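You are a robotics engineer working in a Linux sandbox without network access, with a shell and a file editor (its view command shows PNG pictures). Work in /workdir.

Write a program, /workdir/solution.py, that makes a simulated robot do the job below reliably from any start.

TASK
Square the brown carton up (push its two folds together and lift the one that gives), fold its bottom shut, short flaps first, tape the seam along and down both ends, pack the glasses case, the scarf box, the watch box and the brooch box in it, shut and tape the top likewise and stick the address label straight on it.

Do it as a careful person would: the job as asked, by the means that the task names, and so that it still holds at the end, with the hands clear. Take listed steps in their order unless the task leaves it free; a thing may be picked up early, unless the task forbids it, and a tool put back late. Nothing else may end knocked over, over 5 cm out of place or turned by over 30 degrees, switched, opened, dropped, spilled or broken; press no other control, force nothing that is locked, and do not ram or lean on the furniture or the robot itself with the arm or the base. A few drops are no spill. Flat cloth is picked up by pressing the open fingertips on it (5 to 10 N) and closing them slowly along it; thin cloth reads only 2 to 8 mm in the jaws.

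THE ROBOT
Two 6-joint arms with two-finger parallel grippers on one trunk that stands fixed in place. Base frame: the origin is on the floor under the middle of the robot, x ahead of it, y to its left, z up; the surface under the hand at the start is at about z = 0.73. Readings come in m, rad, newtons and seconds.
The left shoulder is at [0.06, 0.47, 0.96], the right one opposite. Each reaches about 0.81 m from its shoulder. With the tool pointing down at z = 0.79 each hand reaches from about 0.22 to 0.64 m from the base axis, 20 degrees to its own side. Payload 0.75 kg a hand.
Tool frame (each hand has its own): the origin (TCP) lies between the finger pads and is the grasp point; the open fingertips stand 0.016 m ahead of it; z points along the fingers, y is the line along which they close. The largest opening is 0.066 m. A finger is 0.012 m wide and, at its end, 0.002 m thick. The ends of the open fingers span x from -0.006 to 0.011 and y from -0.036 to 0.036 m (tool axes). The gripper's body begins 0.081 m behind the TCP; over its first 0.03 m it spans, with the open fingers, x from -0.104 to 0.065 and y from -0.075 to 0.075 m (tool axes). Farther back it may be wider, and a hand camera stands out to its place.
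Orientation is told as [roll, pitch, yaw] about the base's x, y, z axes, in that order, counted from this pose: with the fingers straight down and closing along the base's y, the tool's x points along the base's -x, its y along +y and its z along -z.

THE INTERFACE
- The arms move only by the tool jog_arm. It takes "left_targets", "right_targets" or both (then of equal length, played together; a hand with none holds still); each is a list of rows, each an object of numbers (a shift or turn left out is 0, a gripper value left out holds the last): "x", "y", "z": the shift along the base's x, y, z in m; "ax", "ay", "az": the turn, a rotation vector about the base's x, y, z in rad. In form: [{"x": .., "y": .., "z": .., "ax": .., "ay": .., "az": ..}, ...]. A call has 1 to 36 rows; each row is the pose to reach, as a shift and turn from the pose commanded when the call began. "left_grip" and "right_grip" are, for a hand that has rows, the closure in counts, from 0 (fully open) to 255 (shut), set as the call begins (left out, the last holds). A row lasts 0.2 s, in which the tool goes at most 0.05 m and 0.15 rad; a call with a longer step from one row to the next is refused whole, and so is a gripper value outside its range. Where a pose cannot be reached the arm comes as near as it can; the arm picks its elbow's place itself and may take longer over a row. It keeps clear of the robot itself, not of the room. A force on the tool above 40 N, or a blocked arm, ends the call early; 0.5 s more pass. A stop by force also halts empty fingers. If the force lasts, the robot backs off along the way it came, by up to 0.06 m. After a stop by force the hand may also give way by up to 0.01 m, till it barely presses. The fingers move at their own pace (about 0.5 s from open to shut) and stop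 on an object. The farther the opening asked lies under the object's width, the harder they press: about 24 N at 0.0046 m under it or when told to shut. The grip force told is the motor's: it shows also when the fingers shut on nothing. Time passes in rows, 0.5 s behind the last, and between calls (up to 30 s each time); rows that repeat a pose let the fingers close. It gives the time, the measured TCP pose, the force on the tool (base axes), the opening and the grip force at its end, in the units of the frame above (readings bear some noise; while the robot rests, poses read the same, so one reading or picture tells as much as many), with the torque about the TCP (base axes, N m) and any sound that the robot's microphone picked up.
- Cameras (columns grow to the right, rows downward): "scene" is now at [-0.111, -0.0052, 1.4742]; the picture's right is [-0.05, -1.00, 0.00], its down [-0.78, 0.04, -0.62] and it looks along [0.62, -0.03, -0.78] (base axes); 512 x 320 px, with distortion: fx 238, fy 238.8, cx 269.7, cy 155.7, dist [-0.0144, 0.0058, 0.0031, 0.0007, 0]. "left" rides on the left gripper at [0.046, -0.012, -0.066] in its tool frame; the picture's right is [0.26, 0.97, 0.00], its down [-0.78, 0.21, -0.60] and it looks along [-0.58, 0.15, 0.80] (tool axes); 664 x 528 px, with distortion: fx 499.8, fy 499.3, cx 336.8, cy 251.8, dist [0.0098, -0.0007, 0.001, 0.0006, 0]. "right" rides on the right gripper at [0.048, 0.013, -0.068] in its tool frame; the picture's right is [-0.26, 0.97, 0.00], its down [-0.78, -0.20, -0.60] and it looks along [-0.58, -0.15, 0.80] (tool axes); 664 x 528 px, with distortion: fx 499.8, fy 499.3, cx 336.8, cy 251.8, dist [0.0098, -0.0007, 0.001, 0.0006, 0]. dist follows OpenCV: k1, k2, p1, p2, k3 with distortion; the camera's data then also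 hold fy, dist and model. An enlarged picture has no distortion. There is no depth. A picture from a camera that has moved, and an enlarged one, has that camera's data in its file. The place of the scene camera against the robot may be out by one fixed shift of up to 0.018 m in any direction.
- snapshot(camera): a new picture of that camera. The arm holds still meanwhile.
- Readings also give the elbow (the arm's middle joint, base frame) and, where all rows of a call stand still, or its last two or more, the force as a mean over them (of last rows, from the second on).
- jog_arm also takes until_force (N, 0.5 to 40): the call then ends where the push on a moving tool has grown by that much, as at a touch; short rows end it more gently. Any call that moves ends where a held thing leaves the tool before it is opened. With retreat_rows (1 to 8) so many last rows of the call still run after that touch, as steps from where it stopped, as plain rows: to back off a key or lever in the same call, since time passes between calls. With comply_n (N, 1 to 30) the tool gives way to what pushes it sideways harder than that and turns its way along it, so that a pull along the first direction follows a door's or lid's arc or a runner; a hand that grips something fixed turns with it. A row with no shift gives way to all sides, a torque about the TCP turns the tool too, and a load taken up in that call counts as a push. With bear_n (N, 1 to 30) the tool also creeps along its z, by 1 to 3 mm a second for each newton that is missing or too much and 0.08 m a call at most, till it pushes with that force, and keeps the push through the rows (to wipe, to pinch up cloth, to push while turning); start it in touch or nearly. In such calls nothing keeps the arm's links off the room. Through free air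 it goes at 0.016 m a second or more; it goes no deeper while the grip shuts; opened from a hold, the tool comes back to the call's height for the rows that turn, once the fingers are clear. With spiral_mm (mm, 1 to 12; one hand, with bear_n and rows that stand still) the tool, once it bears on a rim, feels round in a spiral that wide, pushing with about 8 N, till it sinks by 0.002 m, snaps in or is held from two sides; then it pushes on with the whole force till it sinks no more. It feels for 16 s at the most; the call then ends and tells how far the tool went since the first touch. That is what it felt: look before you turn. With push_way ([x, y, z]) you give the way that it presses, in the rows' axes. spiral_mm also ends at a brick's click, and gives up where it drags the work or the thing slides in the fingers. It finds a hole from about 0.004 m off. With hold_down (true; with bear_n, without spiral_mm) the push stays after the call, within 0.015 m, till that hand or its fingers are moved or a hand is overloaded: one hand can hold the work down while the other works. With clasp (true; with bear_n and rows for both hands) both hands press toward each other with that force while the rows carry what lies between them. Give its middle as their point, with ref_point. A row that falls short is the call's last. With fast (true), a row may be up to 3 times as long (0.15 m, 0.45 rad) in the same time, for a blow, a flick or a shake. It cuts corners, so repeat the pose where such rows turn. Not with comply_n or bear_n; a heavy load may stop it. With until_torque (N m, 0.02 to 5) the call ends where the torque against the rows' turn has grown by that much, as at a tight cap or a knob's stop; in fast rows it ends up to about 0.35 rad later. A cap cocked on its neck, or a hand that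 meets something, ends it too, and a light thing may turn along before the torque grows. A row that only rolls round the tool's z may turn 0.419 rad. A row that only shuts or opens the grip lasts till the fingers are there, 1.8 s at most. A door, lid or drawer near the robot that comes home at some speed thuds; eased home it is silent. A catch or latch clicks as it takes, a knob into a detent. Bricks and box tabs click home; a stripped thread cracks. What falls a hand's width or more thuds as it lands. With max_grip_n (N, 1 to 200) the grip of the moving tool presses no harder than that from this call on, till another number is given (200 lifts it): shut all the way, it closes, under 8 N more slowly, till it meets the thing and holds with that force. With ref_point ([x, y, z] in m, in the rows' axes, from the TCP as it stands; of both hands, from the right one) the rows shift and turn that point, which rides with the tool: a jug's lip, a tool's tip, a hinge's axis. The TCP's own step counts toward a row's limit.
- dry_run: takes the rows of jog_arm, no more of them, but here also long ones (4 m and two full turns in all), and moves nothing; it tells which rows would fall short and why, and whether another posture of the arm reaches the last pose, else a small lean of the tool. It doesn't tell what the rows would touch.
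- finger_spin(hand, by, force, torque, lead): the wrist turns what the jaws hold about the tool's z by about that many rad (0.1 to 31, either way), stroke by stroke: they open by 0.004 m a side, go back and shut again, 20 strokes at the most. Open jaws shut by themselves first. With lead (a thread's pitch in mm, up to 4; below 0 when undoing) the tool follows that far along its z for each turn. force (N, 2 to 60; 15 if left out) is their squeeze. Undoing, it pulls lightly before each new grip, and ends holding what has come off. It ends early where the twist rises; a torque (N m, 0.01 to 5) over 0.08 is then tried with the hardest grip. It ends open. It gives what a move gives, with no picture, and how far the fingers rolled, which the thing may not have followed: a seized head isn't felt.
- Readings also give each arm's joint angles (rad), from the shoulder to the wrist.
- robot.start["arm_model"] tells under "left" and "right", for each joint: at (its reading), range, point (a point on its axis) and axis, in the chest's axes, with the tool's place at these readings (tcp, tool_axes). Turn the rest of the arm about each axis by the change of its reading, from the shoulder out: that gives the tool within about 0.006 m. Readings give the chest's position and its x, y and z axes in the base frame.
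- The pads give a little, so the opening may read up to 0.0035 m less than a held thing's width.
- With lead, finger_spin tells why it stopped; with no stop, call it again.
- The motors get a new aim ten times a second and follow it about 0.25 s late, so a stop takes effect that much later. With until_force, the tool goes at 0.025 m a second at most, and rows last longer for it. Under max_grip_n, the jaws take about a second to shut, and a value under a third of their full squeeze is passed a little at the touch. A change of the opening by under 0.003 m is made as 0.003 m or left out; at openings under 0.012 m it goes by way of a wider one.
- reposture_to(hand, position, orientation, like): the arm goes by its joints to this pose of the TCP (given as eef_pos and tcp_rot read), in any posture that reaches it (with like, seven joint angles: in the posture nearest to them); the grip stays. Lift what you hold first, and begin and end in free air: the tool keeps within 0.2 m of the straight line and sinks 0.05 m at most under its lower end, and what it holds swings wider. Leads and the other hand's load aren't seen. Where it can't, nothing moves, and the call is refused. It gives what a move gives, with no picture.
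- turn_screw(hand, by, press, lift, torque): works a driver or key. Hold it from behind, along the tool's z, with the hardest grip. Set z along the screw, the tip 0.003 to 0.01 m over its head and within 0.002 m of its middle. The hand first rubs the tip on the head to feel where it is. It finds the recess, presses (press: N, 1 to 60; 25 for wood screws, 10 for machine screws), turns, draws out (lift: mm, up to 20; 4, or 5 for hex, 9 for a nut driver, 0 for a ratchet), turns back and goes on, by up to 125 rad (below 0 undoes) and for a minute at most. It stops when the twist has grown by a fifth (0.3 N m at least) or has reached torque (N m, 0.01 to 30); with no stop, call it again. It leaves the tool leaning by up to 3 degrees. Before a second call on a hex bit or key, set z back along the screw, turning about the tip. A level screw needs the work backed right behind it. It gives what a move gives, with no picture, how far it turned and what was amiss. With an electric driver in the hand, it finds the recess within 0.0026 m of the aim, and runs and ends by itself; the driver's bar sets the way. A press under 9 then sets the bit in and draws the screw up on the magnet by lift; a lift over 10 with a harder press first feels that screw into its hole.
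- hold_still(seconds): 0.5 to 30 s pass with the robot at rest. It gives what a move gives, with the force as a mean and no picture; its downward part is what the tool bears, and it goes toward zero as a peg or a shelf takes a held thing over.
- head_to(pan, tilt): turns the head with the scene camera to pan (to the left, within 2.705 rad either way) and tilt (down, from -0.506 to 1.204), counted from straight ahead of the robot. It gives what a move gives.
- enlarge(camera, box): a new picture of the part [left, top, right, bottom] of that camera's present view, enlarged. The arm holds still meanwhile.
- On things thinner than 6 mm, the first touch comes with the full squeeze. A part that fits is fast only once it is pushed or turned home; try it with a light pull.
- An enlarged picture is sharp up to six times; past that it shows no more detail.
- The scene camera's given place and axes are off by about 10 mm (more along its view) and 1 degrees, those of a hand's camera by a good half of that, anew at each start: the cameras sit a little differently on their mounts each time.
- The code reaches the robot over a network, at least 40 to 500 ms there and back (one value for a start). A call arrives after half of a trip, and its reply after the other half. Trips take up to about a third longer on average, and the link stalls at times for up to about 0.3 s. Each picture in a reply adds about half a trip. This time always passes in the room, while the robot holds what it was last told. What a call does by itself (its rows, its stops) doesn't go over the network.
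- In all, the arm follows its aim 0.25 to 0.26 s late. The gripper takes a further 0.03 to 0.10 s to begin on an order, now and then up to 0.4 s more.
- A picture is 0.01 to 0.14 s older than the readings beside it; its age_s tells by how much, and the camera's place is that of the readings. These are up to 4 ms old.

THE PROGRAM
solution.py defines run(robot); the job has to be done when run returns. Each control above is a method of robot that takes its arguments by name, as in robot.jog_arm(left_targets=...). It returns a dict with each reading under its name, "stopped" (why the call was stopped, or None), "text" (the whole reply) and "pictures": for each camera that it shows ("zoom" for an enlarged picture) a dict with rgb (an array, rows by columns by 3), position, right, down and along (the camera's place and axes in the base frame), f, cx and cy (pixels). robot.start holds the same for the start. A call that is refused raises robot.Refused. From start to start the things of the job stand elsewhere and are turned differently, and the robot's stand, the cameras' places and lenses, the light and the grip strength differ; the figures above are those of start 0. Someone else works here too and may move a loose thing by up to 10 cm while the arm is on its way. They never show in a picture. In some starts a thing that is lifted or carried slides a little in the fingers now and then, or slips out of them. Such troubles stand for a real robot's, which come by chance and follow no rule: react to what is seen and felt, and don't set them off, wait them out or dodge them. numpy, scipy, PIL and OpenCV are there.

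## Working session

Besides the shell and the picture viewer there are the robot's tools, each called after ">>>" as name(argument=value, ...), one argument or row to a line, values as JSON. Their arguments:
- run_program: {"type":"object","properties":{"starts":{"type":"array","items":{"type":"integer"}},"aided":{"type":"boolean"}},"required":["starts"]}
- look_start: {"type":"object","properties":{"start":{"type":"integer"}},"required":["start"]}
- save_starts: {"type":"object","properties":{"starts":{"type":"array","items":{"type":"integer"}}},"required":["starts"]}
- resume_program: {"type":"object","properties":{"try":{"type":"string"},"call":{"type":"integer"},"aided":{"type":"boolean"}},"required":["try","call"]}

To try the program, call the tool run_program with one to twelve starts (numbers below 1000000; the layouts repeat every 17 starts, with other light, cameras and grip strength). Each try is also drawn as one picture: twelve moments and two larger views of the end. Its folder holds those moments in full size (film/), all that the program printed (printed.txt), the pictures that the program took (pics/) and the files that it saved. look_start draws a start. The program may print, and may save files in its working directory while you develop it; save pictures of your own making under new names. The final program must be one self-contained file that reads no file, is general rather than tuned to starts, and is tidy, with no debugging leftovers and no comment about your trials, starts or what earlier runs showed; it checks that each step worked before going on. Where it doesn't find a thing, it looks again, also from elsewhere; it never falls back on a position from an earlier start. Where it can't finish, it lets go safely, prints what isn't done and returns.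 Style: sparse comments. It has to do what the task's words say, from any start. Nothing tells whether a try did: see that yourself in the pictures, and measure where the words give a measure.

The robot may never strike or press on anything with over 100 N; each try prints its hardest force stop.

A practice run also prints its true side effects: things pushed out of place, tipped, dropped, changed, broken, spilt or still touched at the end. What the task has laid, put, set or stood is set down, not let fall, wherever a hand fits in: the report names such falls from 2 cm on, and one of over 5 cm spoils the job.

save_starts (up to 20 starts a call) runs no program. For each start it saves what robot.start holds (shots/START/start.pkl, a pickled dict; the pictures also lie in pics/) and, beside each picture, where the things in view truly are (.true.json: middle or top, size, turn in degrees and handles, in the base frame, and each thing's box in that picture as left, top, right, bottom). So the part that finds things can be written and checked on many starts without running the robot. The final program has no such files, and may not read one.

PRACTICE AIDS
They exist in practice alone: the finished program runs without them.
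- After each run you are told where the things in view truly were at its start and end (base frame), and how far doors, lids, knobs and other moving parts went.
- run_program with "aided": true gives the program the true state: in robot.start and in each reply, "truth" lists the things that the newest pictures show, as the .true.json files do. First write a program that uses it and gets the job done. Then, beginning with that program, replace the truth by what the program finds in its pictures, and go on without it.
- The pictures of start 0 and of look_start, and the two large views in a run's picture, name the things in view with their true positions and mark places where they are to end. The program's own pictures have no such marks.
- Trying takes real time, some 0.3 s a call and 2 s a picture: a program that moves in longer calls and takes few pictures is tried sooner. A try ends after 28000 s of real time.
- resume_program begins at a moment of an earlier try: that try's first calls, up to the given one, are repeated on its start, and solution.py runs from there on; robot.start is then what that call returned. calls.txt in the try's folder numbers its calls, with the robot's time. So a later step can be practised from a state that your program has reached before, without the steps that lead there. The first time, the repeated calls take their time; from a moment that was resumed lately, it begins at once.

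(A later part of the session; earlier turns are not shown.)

```bash
cd /workdir && cat src/90_job.py && cat dev/job.py dev/step.py dev/stub.py dev/env.py
```

```text
# The job. Each step begins by looking, so that it can be done again after a hitch.


def stand(rig):
    review_items(rig)
    if isinstance(rig.things["carton"], Sleeve):
        square_up(rig)
        stand_on_top(rig, rig.things["carton"], free_place(rig, 0.41, -0.18, 90, HIGH_RIM).middle)


def swing_bottom(rig):
    rig.park("left")
    slide(rig, rig.things["carton"].near_yaw(rad(125)), free_place(rig, 0.4, -0.17, 158, HIGH_RIM, play=0.015), (0, 1))


def swing_top(rig):
    rig.park("left")
    slide(rig, rig.things["carton"].near_yaw(0), free_place(rig, 0.4, -0.17, -22, LOW_RIM, play=0.015), (-1, 0))


def seal(rig, packed):
    box = rig.things["carton"].near_yaw(0)
    held = box.flaps.min() > 80 and seam_taped(rig, find_box(rig, box, free=HANDS)).sum() > 3
    if not held:
        fold_long_flaps(rig, packed)
    tape_seam(rig, not held)
    rig.park(*HANDS)
    rig.note("taped", 3)


def turn_up(rig):
    review_items(rig)
    if rig.things["carton"].rim > LOW_RIM:
        turn_over(rig, rig.things["carton"].near_yaw(0), free_place(rig, 0.42, -0.21, -5, LOW_RIM))


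STEPS = [("find the things", take_stock),
         ("square the carton up", square_up),
         ("stand it on its top", stand),
         ("fold the bottom's short flaps", lambda rig: fold_short_flaps(rig, False)),
         ("turn it for taping", swing_bottom),
         ("shut and tape the bottom", lambda rig: seal(rig, False)),
         ("turn it upright", turn_up),
         ("spread the top's long flaps", splay_long_flaps),
         ("pack the four things", pack),
         ("turn it for taping", swing_top),
         ("fold the top's short flaps", lambda rig: fold_short_flaps(rig, True)),
         ("shut and tape the top", lambda rig: seal(rig, True)),
         ("stick the label on", stick_label)]


def make_safe(rig):
    """Lays the tape gun back, lets go of the rest and parks the hands."""
    if rig.gun and holding(rig, "right"):
        with contextlib.suppress(Failed):
            rig.resync("right")
            rig.shift("right", Z * 0.05 if rig.aim["right"][0][2] < 1.1 else 0 * Z, speed=0.015)
        with contextlib.suppress(Failed):
            put_gun_back(rig)
    rig.gun = None
    for hand in HANDS[::-1]:
        with contextlib.suppress(Failed):
            rig.withdraw(hand)


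def attempt(rig, step):
    for _ in range(3):
        try:
            step(rig)
            return True
        except (Failed, rig.robot.Refused) as trouble:
            print("Trouble:", trouble)
            print([f"{f.name}:{f.lineno}" for f in __import__("traceback").extract_tb(trouble.__traceback__)[1:]])  #dev
            rig.note("trouble")
            make_safe(rig)
    return False


def run(robot):
    rig = Rig(robot)
    for n, (_, step) in enumerate(STEPS):
        if not attempt(rig, step):
            print("Not done:", "; ".join(name for name, _ in STEPS[n:]))
            return
    print("The carton is packed, taped and labelled.")
from env import *
import env,traceback
VERBOSE=0
def run(robot,upto=99,stage=None):
    rig=begin(robot); rig.verbose=VERBOSE; rig.showfit=0; rig.blocks.update(ROOM)
    if stage is not None: rig.stage=stage
    for i,(name,step) in enumerate(env.STEPS[:upto]):
        if i<getattr(rig,'stage',0): continue
        t=time.process_time()
        if not attempt(rig,step): print('FAILED',name); return
        rig.stage=i+1; mark(rig,f'{i}:{name.replace(" ","_")} cpu {time.process_time()-t:.0f}')
import job
def run(robot):
    job.run(robot)
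import sys,contextlib,traceback
sys.path.insert(0,'/workdir/dev')
def run(robot):
    with open('log.txt','w',buffering=1) as f, contextlib.redirect_stdout(f):
        try:
            import step
            step.run(robot)
        except Exception: print('CRASH',traceback.format_exc()[-900:])
    L=open('log.txt').read().splitlines()
    print(*[l[:250] for l in ([l for l in L if l.startswith('MARK')][-1:]+[l for l in L if l.startswith(('FAILED','CRASH','label '))])],sep='\n')
"""dev harness: loads src/*.py into this namespace and adds state saving and truth"""
import glob,os,pickle,time,sys
for _f in sorted(glob.glob('/workdir/src/*.py')): exec(compile(open(_f).read(),_f,'exec'))
np.set_printoptions(precision=3,suppress=True,linewidth=170)
deg=np.degrees
class Spy:
    def __init__(s,robot):
        s._r=robot; s.start=robot.start; s.Refused=robot.Refused; s.n=0; s.truth={}; s.fresh={}; s.last=robot.start; s.log=[]; s._take(robot.start)
    def _take(s,r):
        if 'left_eef_pos' in r: s.last=r
        for t in r.get('truth') or []: s.truth[t['name']]=t
        if r.get('truth') and r.get('pictures'): s.fresh={t['name']:t for t in r['truth']}
    def __getattr__(s,k):
        f=getattr(s._r,k)
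        def g(**kw):
            s.n+=1
            try: r=f(**kw)
            except s.Refused as e: print(f'   [{s.n}] REFUSED {k}',str(e)[:200]); raise
            s._take(r)
            extra=[l for l in r['text'].split('\n') if l and not l.startswith(('time','left_','right_','chest','head','left joints','right joints','stops so far','hardest'))]
            if extra and k not in('snapshot','enlarge','head_to'): print(f'   [{s.n}]>>',' | '.join(extra).replace('the force on the tool changed by as much as was asked; the commanded pose now lies on the row\'s line, as far along as the tool got','touch')[:200])
            if r.get('stopped') and 'left_force' in r: print('     F',r['left_force'],r['right_force'],'qL',r['left_joint angles'],'qR',r['right_joint angles'])
            return r
        return g
def _key(r): return vec(r['time'],*r['left_eef_pos'],*r['right_eef_pos'])
def mark(rig,name):
    spy=rig.robot; rig.now=spy.hold_still(seconds=0.5)
    d={k:v for k,v in rig.__dict__.items() if k!='robot'}
    pickle.dump((d,spy.n,spy.truth),open('/workdir/state/%s.pkl'%'_'.join(map(str,_key(rig.now))),'wb')); print(f'MARK {name} call {spy.n} t={rig.now["time"]}')
def begin(robot,cls=None):
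    spy=Spy(robot); cls=cls or Rig
    if robot.start['time']==0: return cls(spy)
    me=_key(robot.start); c=[]
    for f in glob.glob('/workdir/state/*.pkl'):
        d=abs(vec([float(x) for x in os.path.basename(f)[:-4].split('_')])-me)
        if d[1:].max()<0.02 and d[0]<30: c.append((round(d[1:].max()*1000+d[0],1),-os.path.getmtime(f),f))
    d,spy.n,t=pickle.load(open(min(c)[2],'rb')); spy.truth={**t,**spy.truth}; print('resumed, mismatch',min(c)[0])
    rig=cls.__new__(cls); rig.__dict__.update(d); rig.robot=spy; rig.now=robot.start
    rig.rips=getattr(rig,'rips',0); rig.home=getattr(rig,'home',None)
    if 'drift' not in d:
        rig.drift={h:np.zeros(6) for h in HANDS}; rig.trim={h:np.zeros(6) for h in HANDS}; rig.weight={h:(0.,np.zeros(3)) for h in HANDS}
    return rig
def say(rig,tag='',hs=HANDS):
    for h in hs:
        p,R=rig.pose(h)
        print(f"[{rig.robot.n}] {tag} {h[0]} p={p} e={((p-rig.aim[h][0])*1000).round()} er={deg(rotvec(R@rig.aim[h][1].T)).round()} F={vec(rig.now[h+'_force']).round()} w={rig.width(h)}".replace(". "," ").replace(".]","]").replace("  "," "))
def cframe(rig):
    """carton centre and axes (to left wall, to back wall, to top) from the newest truth"""
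    T={k.replace('brown carton','').strip():v for k,v in rig.robot.fresh.items() if k.startswith('brown carton')}
    M={'':(0,-.0867,0),'back wall':(0,.0867,0),'left wall':(.1218,0,0),'right wall':(-.1218,0,0)}
    a=[];w=[]
    for k,v in M.items():
        if k in T: a.append(v); w.append(T[k]['centre'])
    for s,m in (('front',(0,-.0867,.051)),('back',(0,.0867,.051)),('left',(.1218,0,.047)),('right',(-.1218,0,.047))):
        for e,g in (('top',1),('bottom',-1)):
            k=f'{s} {e} flap'
            if k in T: a.append((m[0],m[1],m[2]*g)); w.append(T[k]['pivot'])
    if len(a)<3: return np.zeros(3),np.eye(3)
    a=vec(a);w=vec(w); R=Rotation.align_vectors(w-w.mean(0),a-a.mean(0))[0].as_matrix()
    return w.mean(0)-R@a.mean(0),R
def cshow(rig,tag=''):
    c,R=cframe(rig); o=[]; F=rig.robot.fresh
    for n in ('left wall','left bottom','right bottom','front bottom','back bottom','left top','right top','front top','back top'):
        t=F.get('brown carton '+n+('' if 'wall' in n else ' flap'))
        if n=='left wall' and not t: t=F.get('brown carton right wall')
        o.append('%.0f'%t['now'] if t else '?')
    print(f'{tag}:',f'c={c} long={R[:,0].round(2)} up={R[:,2].round(2)}' if o[0]=='?' or abs(float(o[0])-90)<15 else '',f'wall {o[0]} B',*o[1:5],'T',*o[5:]); return c,R
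def _note(rig,tag,times=2.2):
    rig.zoom(vec(0.42,-0.17,0.87),times)
    if tag in('touch','lifted','in','dragged'): print(tag,end=' ')
    else: cshow(rig,tag)
    if getattr(rig,'verbose',1): say(rig,'')
    if tag in('touch','lifted','in','out','dragged'):
        h=[h for h in HANDS if norm(rig.aim[h][0]-PARK[h][0])>.05]; say(rig,'',h)
        near=[t for n,t in rig.robot.fresh.items() if n in ITEMS and h and norm(vec(t['centre'])-rig.pose(h[0])[0])<.1]
        if tag in('lifted','in'): print('     ',*[f"{t['name'][:5]} {t['centre']} {t['yaw']} tilt {t['tilt']}" for t in near])
Rig.note=_note
def now(rig,n):
    t=rig.robot.fresh.get('brown carton '+n) or rig.robot.truth.get('brown carton '+n); return t['now']
def gshow(tp,tag=''):
    rig,box=tp.rig,tp.box
    rig.zoom(box.at(0,0,0.03),2.0)
    g=rig.robot.fresh.get('red tape gun')
    o,G=rig.gun; p,R=rig.pose('right'); B=np.c_[box.along,box.across,Z]; t=''
    if g:
        d=unit(vec(g['centre'])-g['handles'][0]); dl=(R@G).T@d
        A=Rotation.align_vectors([d,(R@G)[:,2]],[unit(vec(.0934,.017,0)),Z],[np.inf,1])[0].as_matrix()
        ro=vec(g['handles'][0])+A@vec(.234,-.032,0); c,C=cframe(rig)
        al=C[:,0]*np.sign(C[:,0]@box.along); up=C[:,2]*np.sign(C[2,2]); T=np.c_[al,np.cross(up,al),up]
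        u,v,w=(R@G).T; m=-deg(dl[2]); dt=g['tilt']-deg(np.arccos(w[2]))
        de,rho=np.linalg.solve([[.984,-.179],[-u[2],v[2]]],[m,dt]) if -u[2]<.85 else (m,0)
        t=f"TRUE {((T.T@(ro-c)-Z*.0505)*1000).round()} tw {deg(np.arctan2(dl[1],dl[0])-np.arctan2(0.017,0.0934)):.1f} droop {de:.1f} roll {rho:.0f} tilt {g['tilt']} box {(c[:2]*1000).round()}"
    print(f"   {tag} n {(tp.where()*1000).round()} rock {deg(tp.rock):.1f} {t}".replace(". "," ").replace(".]","]"))
def true_feeder(rig):
    l=rig.robot.truth['address label']; a=rad(l['yaw']); f=vec(l['centre'])+heading(a+np.pi/2)*0.026
    return [block(f,a,.06,.059,.805),block(l['centre'],a,.038,.057,.806)]
def ishow(rig):
    for n in SIZES:
        t=rig.robot.fresh.get(n)
        if t: print('   ',n[:5],t['centre'],t['yaw'],t['tilt'],end=';')
    print()
def lshow(rig,tag,cam='left'):
    p,R=rig.pose(cam); rig.zoom(p+R[:,2]*0.05,5); l=rig.robot.fresh.get('address label')
    print(tag,'tip',p+R[:,2]*.016,'w',rig.width('left'),l and (l['centre'],l['yaw'],l['tilt'],l['foot_top_z']))

_search=Rig.search
def _s(rig,what,spot,point,times,free=()):
    n=[0]
    def sp(v):
        n[0]+=1; r=spot(v)
        if not r: print(f'   [{rig.robot.n}] miss {what} #{n[0]}',getattr(env_last,'v',''))
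        return r
    r=_search(rig,what,sp,point,times,free)
    if what=='carton' and getattr(rig,'showfit',1) and not rig.gun: print(f'   fit {r.middle[:2]} {deg(r.yaw):.0f}',r.flaps.round() if hasattr(r,'flaps') else round(deg(r.angle)),env_last.v)
    return r
Rig.search=_s
class env_last: v=''
_likeness=likeness
def likeness(*a):
    r=_likeness(*a); env_last.v=vec(r).round(3); return r
_edge_match=edge_match
def edge_match(*a):
    r=_edge_match(*a); env_last.v=vec(r).round(3); env_last.all.append(env_last.v[0]); return r
env_last.all=[]

def gauge(rig):
    """rigid map truth -> my frame, from items and gun on the table"""
    if not hasattr(rig,'gau'):
        a=[];b=[]
        for n in ITEMS+['address label']:
            t=rig.robot.truth.get(n)
            if t and n in rig.things: a.append(t['centre'][:2]); b.append(rig.things[n].middle[:2])
        t=rig.robot.truth['red tape gun']; g=rig.things['tape gun']
        a+=[t['handles'][0][:2]]*3; b+=[(g.origin+rz(g.yaw)@vec(-.234,.032,0))[:2]]*3
        a=vec(a);b=vec(b);A=a-a.mean(0);B=b-b.mean(0); th=np.arctan2((A[:,0]*B[:,1]-A[:,1]*B[:,0]).sum(),(A*B).sum())
        R=rz(th); rig.gau=R,np.r_[b.mean(0),0]-R@np.r_[a.mean(0),0]
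        print('gauge',deg(th).round(2),rig.gau[1],'res',((a@R[:2,:2].T+rig.gau[1][:2]-b)*1000).round().ravel())
    return rig.gau
def fine(rig,tag=''):
    rig.zoom(vec(0.42,-0.17,0.89),3); F=rig.robot.fresh; c,R=cframe(rig)
    print(tag,c[:2],*[f"{n[0]}{F['brown carton '+n]['now']:.1f}" if 'brown carton '+n in F else '?' for n in ('left wall','left bottom flap','right bottom flap','front bottom flap','back bottom flap')],'up',R[:2,2].round(3),
      *[f"{h[0]} e={((rig.pose(h)[0]-rig.aim[h][0])*1000).round()} F={vec(rig.now[h+'_force']).round()}".replace(". "," ").replace(".]","]") for h in HANDS])
```

```bash
cd /workdir && cat src/10_geometry.py src/20_rig.py
```

```text
"""Squares, folds, tapes, packs and labels a carton with two arms."""
import contextlib
import itertools

import cv2
import numpy as np
from scipy.optimize import least_squares
from scipy.spatial.transform import Rotation

HANDS = ("left", "right")
SIDE = {"left": 1, "right": -1}
TABLE = 0.73
FULL = 0.066
X, Y, Z = np.eye(3)
DOWN = np.diag([-1.0, 1.0, -1.0])
rad = np.radians


class Failed(Exception):
    """A step did not work and trying again has not helped."""


def vec(*a):
    return np.array(a[0] if len(a) == 1 else a, float)


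def norm(v):
    return float(np.linalg.norm(v))


def unit(v):
    return vec(v) / norm(v)


def wrap(a, period=2 * np.pi):
    return (a + period / 2) % period - period / 2


def heading(a):
    return vec(np.cos(a), np.sin(a), 0)


def bearing(v):
    return float(np.arctan2(v[1], v[0]))


def turn(v):
    return Rotation.from_rotvec(v).as_matrix()


def rotvec(R):
    return Rotation.from_matrix(R).as_rotvec()


def spin(axis, a):
    """Rotation matrices about base axis 0, 1 or 2."""
    a = np.asarray(a, float)
    R = np.zeros(a.shape + (3, 3))
    i, j = (axis + 1) % 3, (axis + 2) % 3
    R[..., axis, axis] = 1
    R[..., i, i] = R[..., j, j] = np.cos(a)
    R[..., j, i] = np.sin(a)
    R[..., i, j] = -np.sin(a)
    return R


def rx(a):
    return spin(0, a)


def ry(a):
    return spin(1, a)


def rz(a):
    return spin(2, a)


def facing(z, x):
    """Tool axes with the fingers along z and the tool's x as near x as can be."""
    z = unit(z)
    x = unit(x - z * (x @ z))
    return np.c_[x, np.cross(z, x), z]


def slanted(way, degrees):
    """Downward, leaning by so many degrees toward a level way."""
    return unit(way) * np.sin(rad(degrees)) - Z * np.cos(rad(degrees))


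def tip_at(point, R):
    return point - 0.016 * R[:, 2], R


def between(a, b, t):
    return a[0] + (b[0] - a[0]) * t, turn(rotvec(b[1] @ a[1].T) * t) @ a[1]


# Arm kinematics

LOWER = vec(-3.0, -1.8, 0.035, -2.92, 0.15, -2.92)
UPPER = vec(3.0, 1.2217, 3.106, 2.92, 2.199, 2.92)
STIFFNESS = vec(62, 220, 200, 20, 40, 15)
SAG = vec(0, 0.035, 0.03, 0.07, 0.035, 0)
FRICTION = vec(2.4, 0, 4.4, 3.3, 4.3, 3) / 1000
LOAD_FRICTION = vec(0, 0.027, 0.0086, 0, 0, 0)
UPPER_ARM = vec(0.0595, 0, 0.3)


def shoulder(hand):
    return vec(0.06, 0.47 * SIDE[hand], 0.96)


def chain(hand, q):
    """TCP, tool axes, elbow and wrist for one or many sets of joint angles."""
    q, s = np.asarray(q), -SIDE[hand]
    R = rz(s * q[..., 0]) @ ry(q[..., 1])
    elbow = shoulder(hand) + R @ UPPER_ARM
    R = R @ ry(q[..., 2])
    wrist = elbow + 0.3 * R[..., 2]
    R = R @ rz(s * q[..., 3]) @ ry(q[..., 4]) @ rz(s * q[..., 5])
    return wrist + 0.2 * R[..., 2], R, elbow, wrist


def forward(hand, q):
    return chain(hand, q)[:2]


def inverse(hand, p, R):
    """Joint angles for a pose; the arm is stretched toward one that is too far."""
    w = p - 0.2 * R[:, 2] - shoulder(hand)
    link, kink = norm(UPPER_ARM), np.arctan2(UPPER_ARM[0], UPPER_ARM[2])
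    bend = np.arccos(np.clip((w @ w - link ** 2 - 0.09) / (0.6 * link), -1, 1))
    lean = np.arctan2(norm(w[:2]), w[2]) - np.arctan2(0.3 * np.sin(bend), link + 0.3 * np.cos(bend))
    M = (rz(bearing(w)) @ ry(lean + bend)).T @ R
    s = -SIDE[hand]
    return vec(s * bearing(w), lean - kink, bend + kink, s * np.arctan2(M[1, 2], M[0, 2]),
               np.arccos(np.clip(M[2, 2], -1, 1)), s * np.arctan2(M[2, 1], -M[2, 0]))


def slack(hand, pose):
    """How far, in rad, the nearest joint is from its end or the arm from being stretched."""
    q = inverse(hand, *pose)
    return min((q - LOWER).min(), (UPPER - q).min(), (q[2] - 0.33) / 2)


def levers(hand, q, local):
    """How a point on the tool moves with each joint."""
    p, R = forward(hand, q + np.eye(7, 6) * 1e-5)
    points = p + R @ local
    return (points[:6] - points[6]) / 1e-5


def pressing(hand, pose, force, point):
    """The pose to command so that the soft arm, held at this pose, exerts this force at a point."""
    q = inverse(hand, *pose)
    return forward(hand, q + levers(hand, q, pose[1].T @ (point - pose[0])) @ force / STIFFNESS)


# Clearance: the arm is a set of balls, the room a set of upright boxes

HAND_BALLS = vec([(0, s * y, z, r) for s in (-1, 1) for y, z, r in
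                  ((0.028, 0.006, 0.012), (0.034, -0.02, 0.018), (0.04, -0.05, 0.026), (0.05, -0.1, 0.03))]
                 + [(0, 0, -0.1, 0.035), (-0.05, 0, -0.1, 0.03), (-0.08, 0, -0.1, 0.028),
                    (0.046, 0, -0.072, 0.024), (0, 0, -0.15, 0.042), (0, 0, -0.2, 0.042)])


def balls(hand, q, load=()):
    p, R, elbow, wrist = chain(hand, np.atleast_2d(q))
    local = np.vstack([HAND_BALLS, *load])
    t = np.linspace(0, 0.85, 6)[:, None]
    centres = np.concatenate([p[:, None] + np.einsum("nij,kj->nki", R, local[:, :3]),
                              elbow[:, None] + t * (wrist - elbow)[:, None]], 1)
    return centres, np.r_[local[:, 3], np.full(len(t), 0.04)]


def block(centre, yaw, half_x, half_y, top):
    return vec(centre[0], centre[1], yaw, half_x, half_y, top)


def gap_to_blocks(centres, radii, blocks):
    b = vec(blocks)
    d = centres[..., None, :2] - b[:, :2]
    c, s = np.cos(b[:, 2]), np.sin(b[:, 2])
    out = np.stack([abs(d[..., 0] * c + d[..., 1] * s) - b[:, 3], abs(d[..., 1] * c - d[..., 0] * s) - b[:, 4],
                    centres[..., None, 2] - b[:, 5]])
    gap = np.linalg.norm(np.maximum(out, 0), axis=0) + np.minimum(out.max(0), 0)
    return (gap.min(-1) - radii).min(-1)


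def hand_points(opening):
    """The hand in finer detail than its balls."""
    fingers = [(x, s * (opening / 2 + 0.001 + min(0.46 * d, 0.026)), 0.016 - d, 0.001) for d in (0, 0.012, 0.025, 0.04, 0.055, 0.065)
               for x in (-0.41 * d, 0.004, 0.009 + 0.2 * d + 0.007 * (d > 0.06)) for s in (-1, 1)]
    body = [(x, y, -0.082, 0.01) for x in (-0.012, 0.012) for y in np.linspace(-0.066, 0.066, 5)]
    return np.vstack([fingers, body, (0.054, 0, -0.085, 0.02), (-0.05, 0, -0.11, 0.025), (-0.085, 0, -0.105, 0.024), HAND_BALLS[-2:]])


def clearance(hand, pose, blocks, points=hand_points(FULL)):
    centres, radii = balls(hand, inverse(hand, *pose))
    centres = np.vstack([pose[0] + points[:, :3] @ pose[1].T, centres[0, len(HAND_BALLS):]])
    return gap_to_blocks(centres, np.r_[points[:, 3], radii[len(HAND_BALLS):]], blocks)


def gap_between(a, b):
    d = np.linalg.norm(a[0][:, :, None] - b[0][:, None], axis=-1) - a[1][:, None] - b[1]
    return d.min((1, 2))


def joint_line(points, step):
    out = [points[0][None]]
        n = int(abs(b - a).max() / step) + 1
        out.append(a + (b - a) * np.arange(1, n + 1)[:, None] / n)
    return np.vstack(out)


# Cameras

class View:
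    """A picture with the place and axes (right, down, along) of its camera."""

    shares, weight = None, 1.0

    def __init__(self, picture):
        self.rgb = np.ascontiguousarray(picture["rgb"], np.uint8)
        self.place = vec(picture["position"])
        u, _, v = np.linalg.svd(np.c_[picture["right"], picture["down"], picture["along"]])
        self.axes = u @ v
        self.focal = vec(picture["f"], picture.get("fy", picture["f"]))
        self.middle = vec(picture["cx"], picture["cy"])
        self.dist = vec(picture.get("dist", np.zeros(5)))

    def pixel(self, points):
        d = (np.asarray(points, float) - self.place) @ self.axes
        x, y = np.moveaxis(np.clip(d[..., :2] / np.maximum(d[..., 2:], 1e-3), -2, 2), -1, 0)
        k1, k2, p1, p2, k3 = self.dist
        r = x * x + y * y
        g = 1 + k1 * r + k2 * r ** 2 + k3 * r ** 3
        bent = [x * g + 2 * p1 * x * y + p2 * (r + 2 * x * x), y * g + 2 * p2 * x * y + p1 * (r + 2 * y * y)]
        return np.stack(bent, -1) * self.focal + self.middle

    def sees(self, points, margin=2):
        uv = self.pixel(points)
        return ((uv > margin) & (uv < vec(self.rgb.shape[1::-1]) - 1 - margin)).all(-1)

    def sample(self, grid, image=None):
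        uv = self.pixel(grid).astype(np.float32)
        return cv2.remap(self.rgb if image is None else image, uv[..., 0], uv[..., 1], cv2.INTER_LINEAR)


def plane(origin, down, right, rows, cols):
    return origin + np.arange(rows)[:, None, None] * down + np.arange(cols)[:, None] * right


# Motion

ROOM = {"table": block((0, 0), 0, 3, 3, TABLE), "platform": block((-0.81, 0), 0, 1, 1, 0.85),
        "mast": block((-1, 0), 0, 1, 0.25, 2),
        "left base": block((0.06, 0.47), 0, 0.06, 0.06, 0.98), "right base": block((0.06, -0.47), 0, 0.06, 0.06, 0.98)}
PARK = {"left": (vec(0.32, 0.5, 1.02), DOWN), "right": (vec(0.3, -0.64, 1.02), DOWN)}


class Rig:
    """Moves the arms in true coordinates and takes pictures with corrected cameras."""

    def __init__(self, robot):
        self.robot, self.now = robot, robot.start
        self.offset = {h: np.zeros(6) for h in HANDS}
        self.askew = {c: np.zeros(6) for c in HANDS + ("scene",)}
        self.sent = {h: self.reading(h) for h in HANDS}
        self.aim = dict(self.sent)
        self.trim = {h: np.zeros(6) for h in HANDS}
        self.drift = {h: np.zeros(6) for h in HANDS}
        self.weight = {h: (0.0, np.zeros(3)) for h in HANDS}
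        self.unsure = set(HANDS)
        self.load = {h: () for h in HANDS}
        self.blocks = dict(ROOM, unseen=block((0, 0), 0, 3, 3, 0.82), back=block((1.66, 0), 0, 1, 3, 0.98))
        self.mount, self.overview, self.table_tint, self.things = {}, None, {}, {}
        self.rise, self.edge, self.rips, self.gun, self.home = np.zeros(3), 0.2, 0, None, None
        for h in HANDS:
            view, (p, R) = View(robot.start["pictures"][h]), self.reading(h)
            self.mount[h] = R.T @ (view.place - p), R.T @ view.axes

    def reading(self, hand):
        return vec(self.now[hand + "_eef_pos"]), Rotation.from_euler("xyz", self.now[hand + "_tcp_rot"]).as_matrix() @ DOWN

    def joints(self, hand):
        return np.delete(vec(self.now[hand + "_joint angles"]), 2) + self.offset[hand]

    def pose(self, hand):
        p, R = forward(hand, self.joints(hand))
        return p + self.rise, R

    def tip(self, hand):
        p, R = self.pose(hand)
        return p + 0.016 * R[:, 2]

    def width(self, hand):
        return self.now[hand + "_gripper_width"]

    def allowance(self, hand, q):
        """What the joints must be told beyond their aim, for their offsets, sag and friction."""
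        lift = levers(hand, q, vec(-0.02, 0, -0.1))[:, 2]
        newtons, point = self.weight[hand]
        return (SAG * lift + newtons * levers(hand, q, point)[:, 2] / STIFFNESS + self.trim[hand] - self.offset[hand]
                + (FRICTION + LOAD_FRICTION * abs(lift)) * self.drift[hand])

    def adopt(self, hand):
        """Takes the read pose as the commanded one."""
        self.sent[hand], self.aim[hand] = self.reading(hand), self.pose(hand)
        self.trim[hand], self.drift[hand] = np.zeros(6), np.zeros(6)

    def follow(self, ways, speed=0.03, swing=0.12, rest=0, grips=None, **options):
        """Leads the hands through equally long lists of poses."""
        def split(starts, ends, length, angle):
            n = 1 + int(max(max(norm(b[0] - a[0]) / length, norm(rotvec(b[1] @ a[1].T)) / angle) for a, b in zip(starts, ends)))
            return [[between(a, b, (i + 1) / n) for a, b in zip(starts, ends)] for i in range(n)]

        def told(hand, pose):
            q = inverse(hand, *pose)
            if slack(hand, pose) < -0.1:
                raise Failed(f"the {hand} hand cannot reach {pose[0].round(2)}")
            self.drift[hand] = np.clip(self.drift[hand] + (q - inverse(hand, *self.aim[hand])) / 0.003, -1, 1)
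            self.aim[hand] = pose
            p, R = forward(hand, q + self.allowance(hand, q))
            return forward(hand, np.clip(inverse(hand, p - self.rise, R), np.minimum(LOWER, -UPPER), UPPER - 0.003))

        steps = [[self.sent[h] for h in ways]]
        for poses in zip(*ways.values()):
            for step in split([self.aim[h] for h in ways], poses, speed, swing):
                steps += split(steps[-1], [told(h, pose) for h, pose in zip(ways, step)], 0.0495, 0.149)
        rows = dict(zip(ways, map(list, zip(*steps))))
        rows = {h: r[1:] + r[-1:] * rest for h, r in rows.items()}
        for h, opening in (grips or {}).items():
            options[h + "_grip"] = int(round(255 * (1 - np.clip(opening / 0.066, 0, 1))))
        while any(rows.values()):
            n = min(next((i for i, (_, R) in enumerate(r) if i == 36 or norm(rotvec(R @ self.sent[h][1].T)) > 2.8), len(r))
                    for h, r in rows.items())
            for h, r in rows.items():
                p0, R0 = self.sent[h]
                options[h + "_targets"] = [dict(zip(("x", "y", "z", "ax", "ay", "az"), np.r_[p - p0, rotvec(R @ R0.T)].tolist()))
                                           for p, R in r[:n]]
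            self.now = self.robot.jog_arm(**options)
            self.rips += sum(line.count("rip") for line in self.now["text"].splitlines() if line.startswith("heard"))
            why = self.now["stopped"] or ("out of reach" if "out of reach" in self.now["text"] else None)
            if why:
                for h in ways:
                    self.adopt(h)
                    self.unsure.add(h)
                    if "left the tool" in why and (len(ways) == 1 or h + " hand" in why):
                        self.load[h], self.weight[h] = (), (0.0, np.zeros(3))
                raise Failed(why)
            for h, r in rows.items():
                self.sent[h], rows[h] = r[n - 1], r[n:]

    def lead(self, steps, **options):
        self.follow({h: [step[h] for step in steps] for h in HANDS}, **options)

    def line(self, hand, *poses, grip=None, **options):
        self.follow({hand: poses}, grips=None if grip is None else {hand: grip}, **options)

    def shift(self, hand, by, **options):
        self.line(hand, (self.aim[hand][0] + by, self.aim[hand][1]), **options)

    def grip(self, hand, opening, rest=3, **options):
        self.line(hand, self.aim[hand], grip=opening, rest=rest, **options)
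        return self.width(hand)

    def settle(self, *hands, within=0.002):
        """Takes out what is left between the aimed and the reached pose."""
        for _ in range(3):
            off = [h for h in hands if norm(self.aim[h][0] - self.pose(h)[0]) > within
                   or norm(rotvec(self.aim[h][1] @ self.pose(h)[1].T)) > 12 * within]
            if not off:
                return
            for h in off:
                miss = inverse(h, *self.aim[h]) - inverse(h, *self.pose(h))
                self.trim[h] = np.clip(self.trim[h] + miss, -0.05, 0.05)
                self.drift[h] = np.clip(self.drift[h] + miss / 0.003, -1, 1)
            self.follow({h: [self.aim[h]] for h in off}, rest=1)

    def effort(self, ways):
        """The force with which hands push these ways, judged by how far they stay behind."""
        lag = sum((self.aim[h][0] - self.pose(h)[0]) @ way for h, way in ways.items())
        return lag / sum((pressing(h, self.aim[h], way, self.tip(h))[0] - self.aim[h][0]) @ way for h, way in ways.items())

    def resync(self, hand):
        """After a stop the commanded pose is not known exactly, so it is set anew."""
        told = self.reading(hand)
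        try:
            self.now = self.robot.reposture_to(hand=hand, position=told[0].tolist(), orientation=list(self.now[hand + "_tcp_rot"]),
                                               like=list(self.now[hand + "_joint angles"]))
        except self.robot.Refused:
            return
        self.adopt(hand)
        self.sent[hand] = told
        self.unsure.discard(hand)

    def route(self, hand, goal, beside):
        other = HANDS[1 - HANDS.index(hand)]
        still = balls(other, beside, self.load[other])
        start = inverse(hand, *self.aim[hand])

        def gaps(q):
            moving = balls(hand, q, self.load[hand])
            return np.minimum(gap_to_blocks(*moving, list(self.blocks.values())), gap_between(moving, still))

        ends, rng = gaps(vec(start, goal)) - 0.004, np.random.default_rng(0)
        if gap_between(balls(hand, goal, self.load[hand]), still)[0] < -0.01:
            return None
        up = vec(0, -0.25, 0, 0, 0, 0)
        tries = [[start + up * a, goal + up * b] for a, b in ((0, 0), (0, 1), (1, 0), (1, 1), (2, 1), (1, 2), (2, 2))]
        for spread in np.linspace(0.1, 0.9, 500):
            tries.append([start + (goal - start) * t + up + rng.normal(0, spread, 6) for t in (0.25, 0.75)])
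        for vias in tries:
            q = joint_line([start, *[v if norm(v - e) == 0 else np.clip(v, LOWER + 0.12, UPPER - 0.12)
                                     for v, e in zip(vias, (start, goal))], goal], 0.035)
            need = np.minimum(np.minimum(ends[0] + 0.08 * abs(q - start).max(1), ends[1] + 0.08 * abs(q - goal).max(1)), 0.02)
            if q[:, 2].min() > min(0.33, start[2], goal[2]) - 0.01 and (gaps(q) > need).all():
                return q
        return None

    def travel(self, goals, pace=1.0, grips=None):
        """Brings hands to poses through free air, by their joints."""
        for h in self.unsure & set(goals):
            self.resync(h)
        for order in (list(goals), list(goals)[::-1])[:len(goals)]:
            at, routes = {h: inverse(h, *self.aim[h]) for h in HANDS}, {}
            for h in order:
                at[h] = inverse(h, *goals[h])
                routes[h] = self.route(h, at[h], at[HANDS[1 - HANDS.index(h)]])
                self.trim[h] = np.zeros(6)
            if all(q is not None for q in routes.values()):
                break
        else:
            raise Failed("no free way for the " + " and ".join(goals) + " arm")
        n, timed = 1, {}
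        for h, q in routes.items():
            p, R = forward(h, q)
            cost = np.max([np.linalg.norm(np.diff(p, axis=0), axis=1) / 0.04, abs(np.diff(q, axis=0)).max(1) / 0.17,
                           Rotation.from_matrix(R[1:] @ R[:-1].transpose(0, 2, 1)).magnitude() / 0.13], 0)
            timed[h] = np.r_[0, np.cumsum(cost + 1e-9)] / pace
            n = max(n, int(timed[h][-1]) + 1)
        rows = {h: np.c_[tuple(np.interp(np.linspace(0, t[-1], n + 1)[1:], t, c) for c in routes[h].T)] for h, t in timed.items()}
        together = len(rows) == 1 or gap_between(*[balls(h, rows[h], self.load[h]) for h in HANDS]).min() > 0.02
        for group in [list(rows)] if together else [[h] for h in rows]:
            self.follow({h: list(zip(*forward(h, rows[h]))) for h in group}, speed=0.05, swing=0.15, rest=1,
                        grips={h: g for h, g in (grips or {}).items() if h in group})

    def go(self, hand, pose, grip=None, pace=1.0):
        self.travel({hand: pose}, pace, None if grip is None else {hand: grip})

    def park(self, *hands):
        away = {h: PARK[h] for h in hands if norm(self.aim[h][0] - PARK[h][0]) > 0.03}
        if away:
            self.travel(away)

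    def withdraw(self, *hands):
        """Eases off, lets go and backs the hands away along their fingers and upward, as far as they easily can."""
        for h in hands:
            self.resync(h)
            self.load[h], self.weight[h] = (), (0.0, np.zeros(3))
        for h in hands:
            p, R = self.aim[h]
            away = max(((p - R[:, 2] * back + Z * up, R) for back, up in ((0.04, 0.05), (0.07, 0), (0, 0.06), (0.03, 0))),
                       key=lambda pose: min(slack(h, pose), 0.02))
            with contextlib.suppress(Failed):
                self.grip(h, min(self.width(h) + 0.012, FULL), max_grip_n=200)
                self.line(h, away, speed=0.015)
        self.park(*hands)

    def others(self, *names):
        return [b for name, b in self.blocks.items() if name not in names]

    def camera(self, name, given, offset=None, askew=None):
        """Where a camera truly is. Given is its told place and axes or, on a hand, the arm's read joints."""
        e = self.askew[name] if askew is None else askew
        if name == "scene":
            return given[0] + e[:3] + self.rise, turn(e[3:]) @ given[1]
        p, R = forward(name, given + (self.offset[name] if offset is None else offset))
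        return p + R @ (self.mount[name][0] + e[:3]) + self.rise, R @ turn(e[3:]) @ self.mount[name][1]

    def corrected(self, name, picture):
        view = View(picture)
        view.name, view.given = name, (view.place, view.axes)
        if name != "scene":
            R = view.axes @ self.mount[name][1].T
            view.given = inverse(name, view.place - R @ self.mount[name][0], R)
        view.place, view.axes = self.camera(name, view.given)
        return view

    def look(self, name):
        return self.corrected(name, self.robot.snapshot(camera=name)["pictures"][name])

    def zoom(self, point, times):
        """An enlarged picture of the scene camera round a point."""
        if self.overview is None:
            self.overview = self.look("scene")
        size = vec(self.overview.rgb.shape[1::-1])
        half = size / times / 2
        uv = np.clip(self.overview.pixel(point), half, size - 1 - half)
        reply = self.robot.enlarge(camera="scene", box=[int(v) for v in np.r_[uv - half, uv + half]])
        return self.corrected("scene", reply["pictures"]["zoom"])

    def glances(self, point, times, free=()):
        """Ever wider pictures of a place, then with the free hands out of the way, then from these hands."""
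        yield self.zoom(point, times)
        yield self.zoom(point, times * 0.65)
        if free:
            self.park(*free)
            yield self.zoom(point, times * 0.8)
            yield self.zoom(point, 1.8)
        for hand in free:
            view = self.peer(hand, point, [point + vec(dx, SIDE[hand] * dy, up) for dx, dy, up in
                                           ((0, 0.15, 0.33), (-0.1, 0.25, 0.3), (-0.15, 0, 0.3))])
            self.park(hand)
            if view:
                yield view

    def search(self, what, spot, point, times, free=()):
        for view in self.glances(point, times, free):
            found = spot(view)
            if found:
                return found
        raise Failed(f"the {what} is not seen as it should be")

    def peer(self, hand, target, places):
        """A picture of a point from the first of these camera places that the hand can take."""
        for place in places:
            poses = [(place - R @ self.mount[hand][0], R) for R in (facing(target - place, heading(a) + 0.01 * Z) @ self.mount[hand][1].T
                                                                    for a in np.linspace(0, 2 * np.pi, 24, endpoint=False))]
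            poses.sort(key=lambda pose: abs(inverse(hand, *pose)[5]) * 0.05 - min(slack(hand, pose), 0.25))
            for pose in poses[:12]:
                if slack(hand, pose) > 0.05 and gap_to_blocks(*balls(hand, inverse(hand, *pose)), list(self.blocks.values()))[0] > 0.02:
                    self.go(hand, pose)
                    return self.look(hand)
        return None
```

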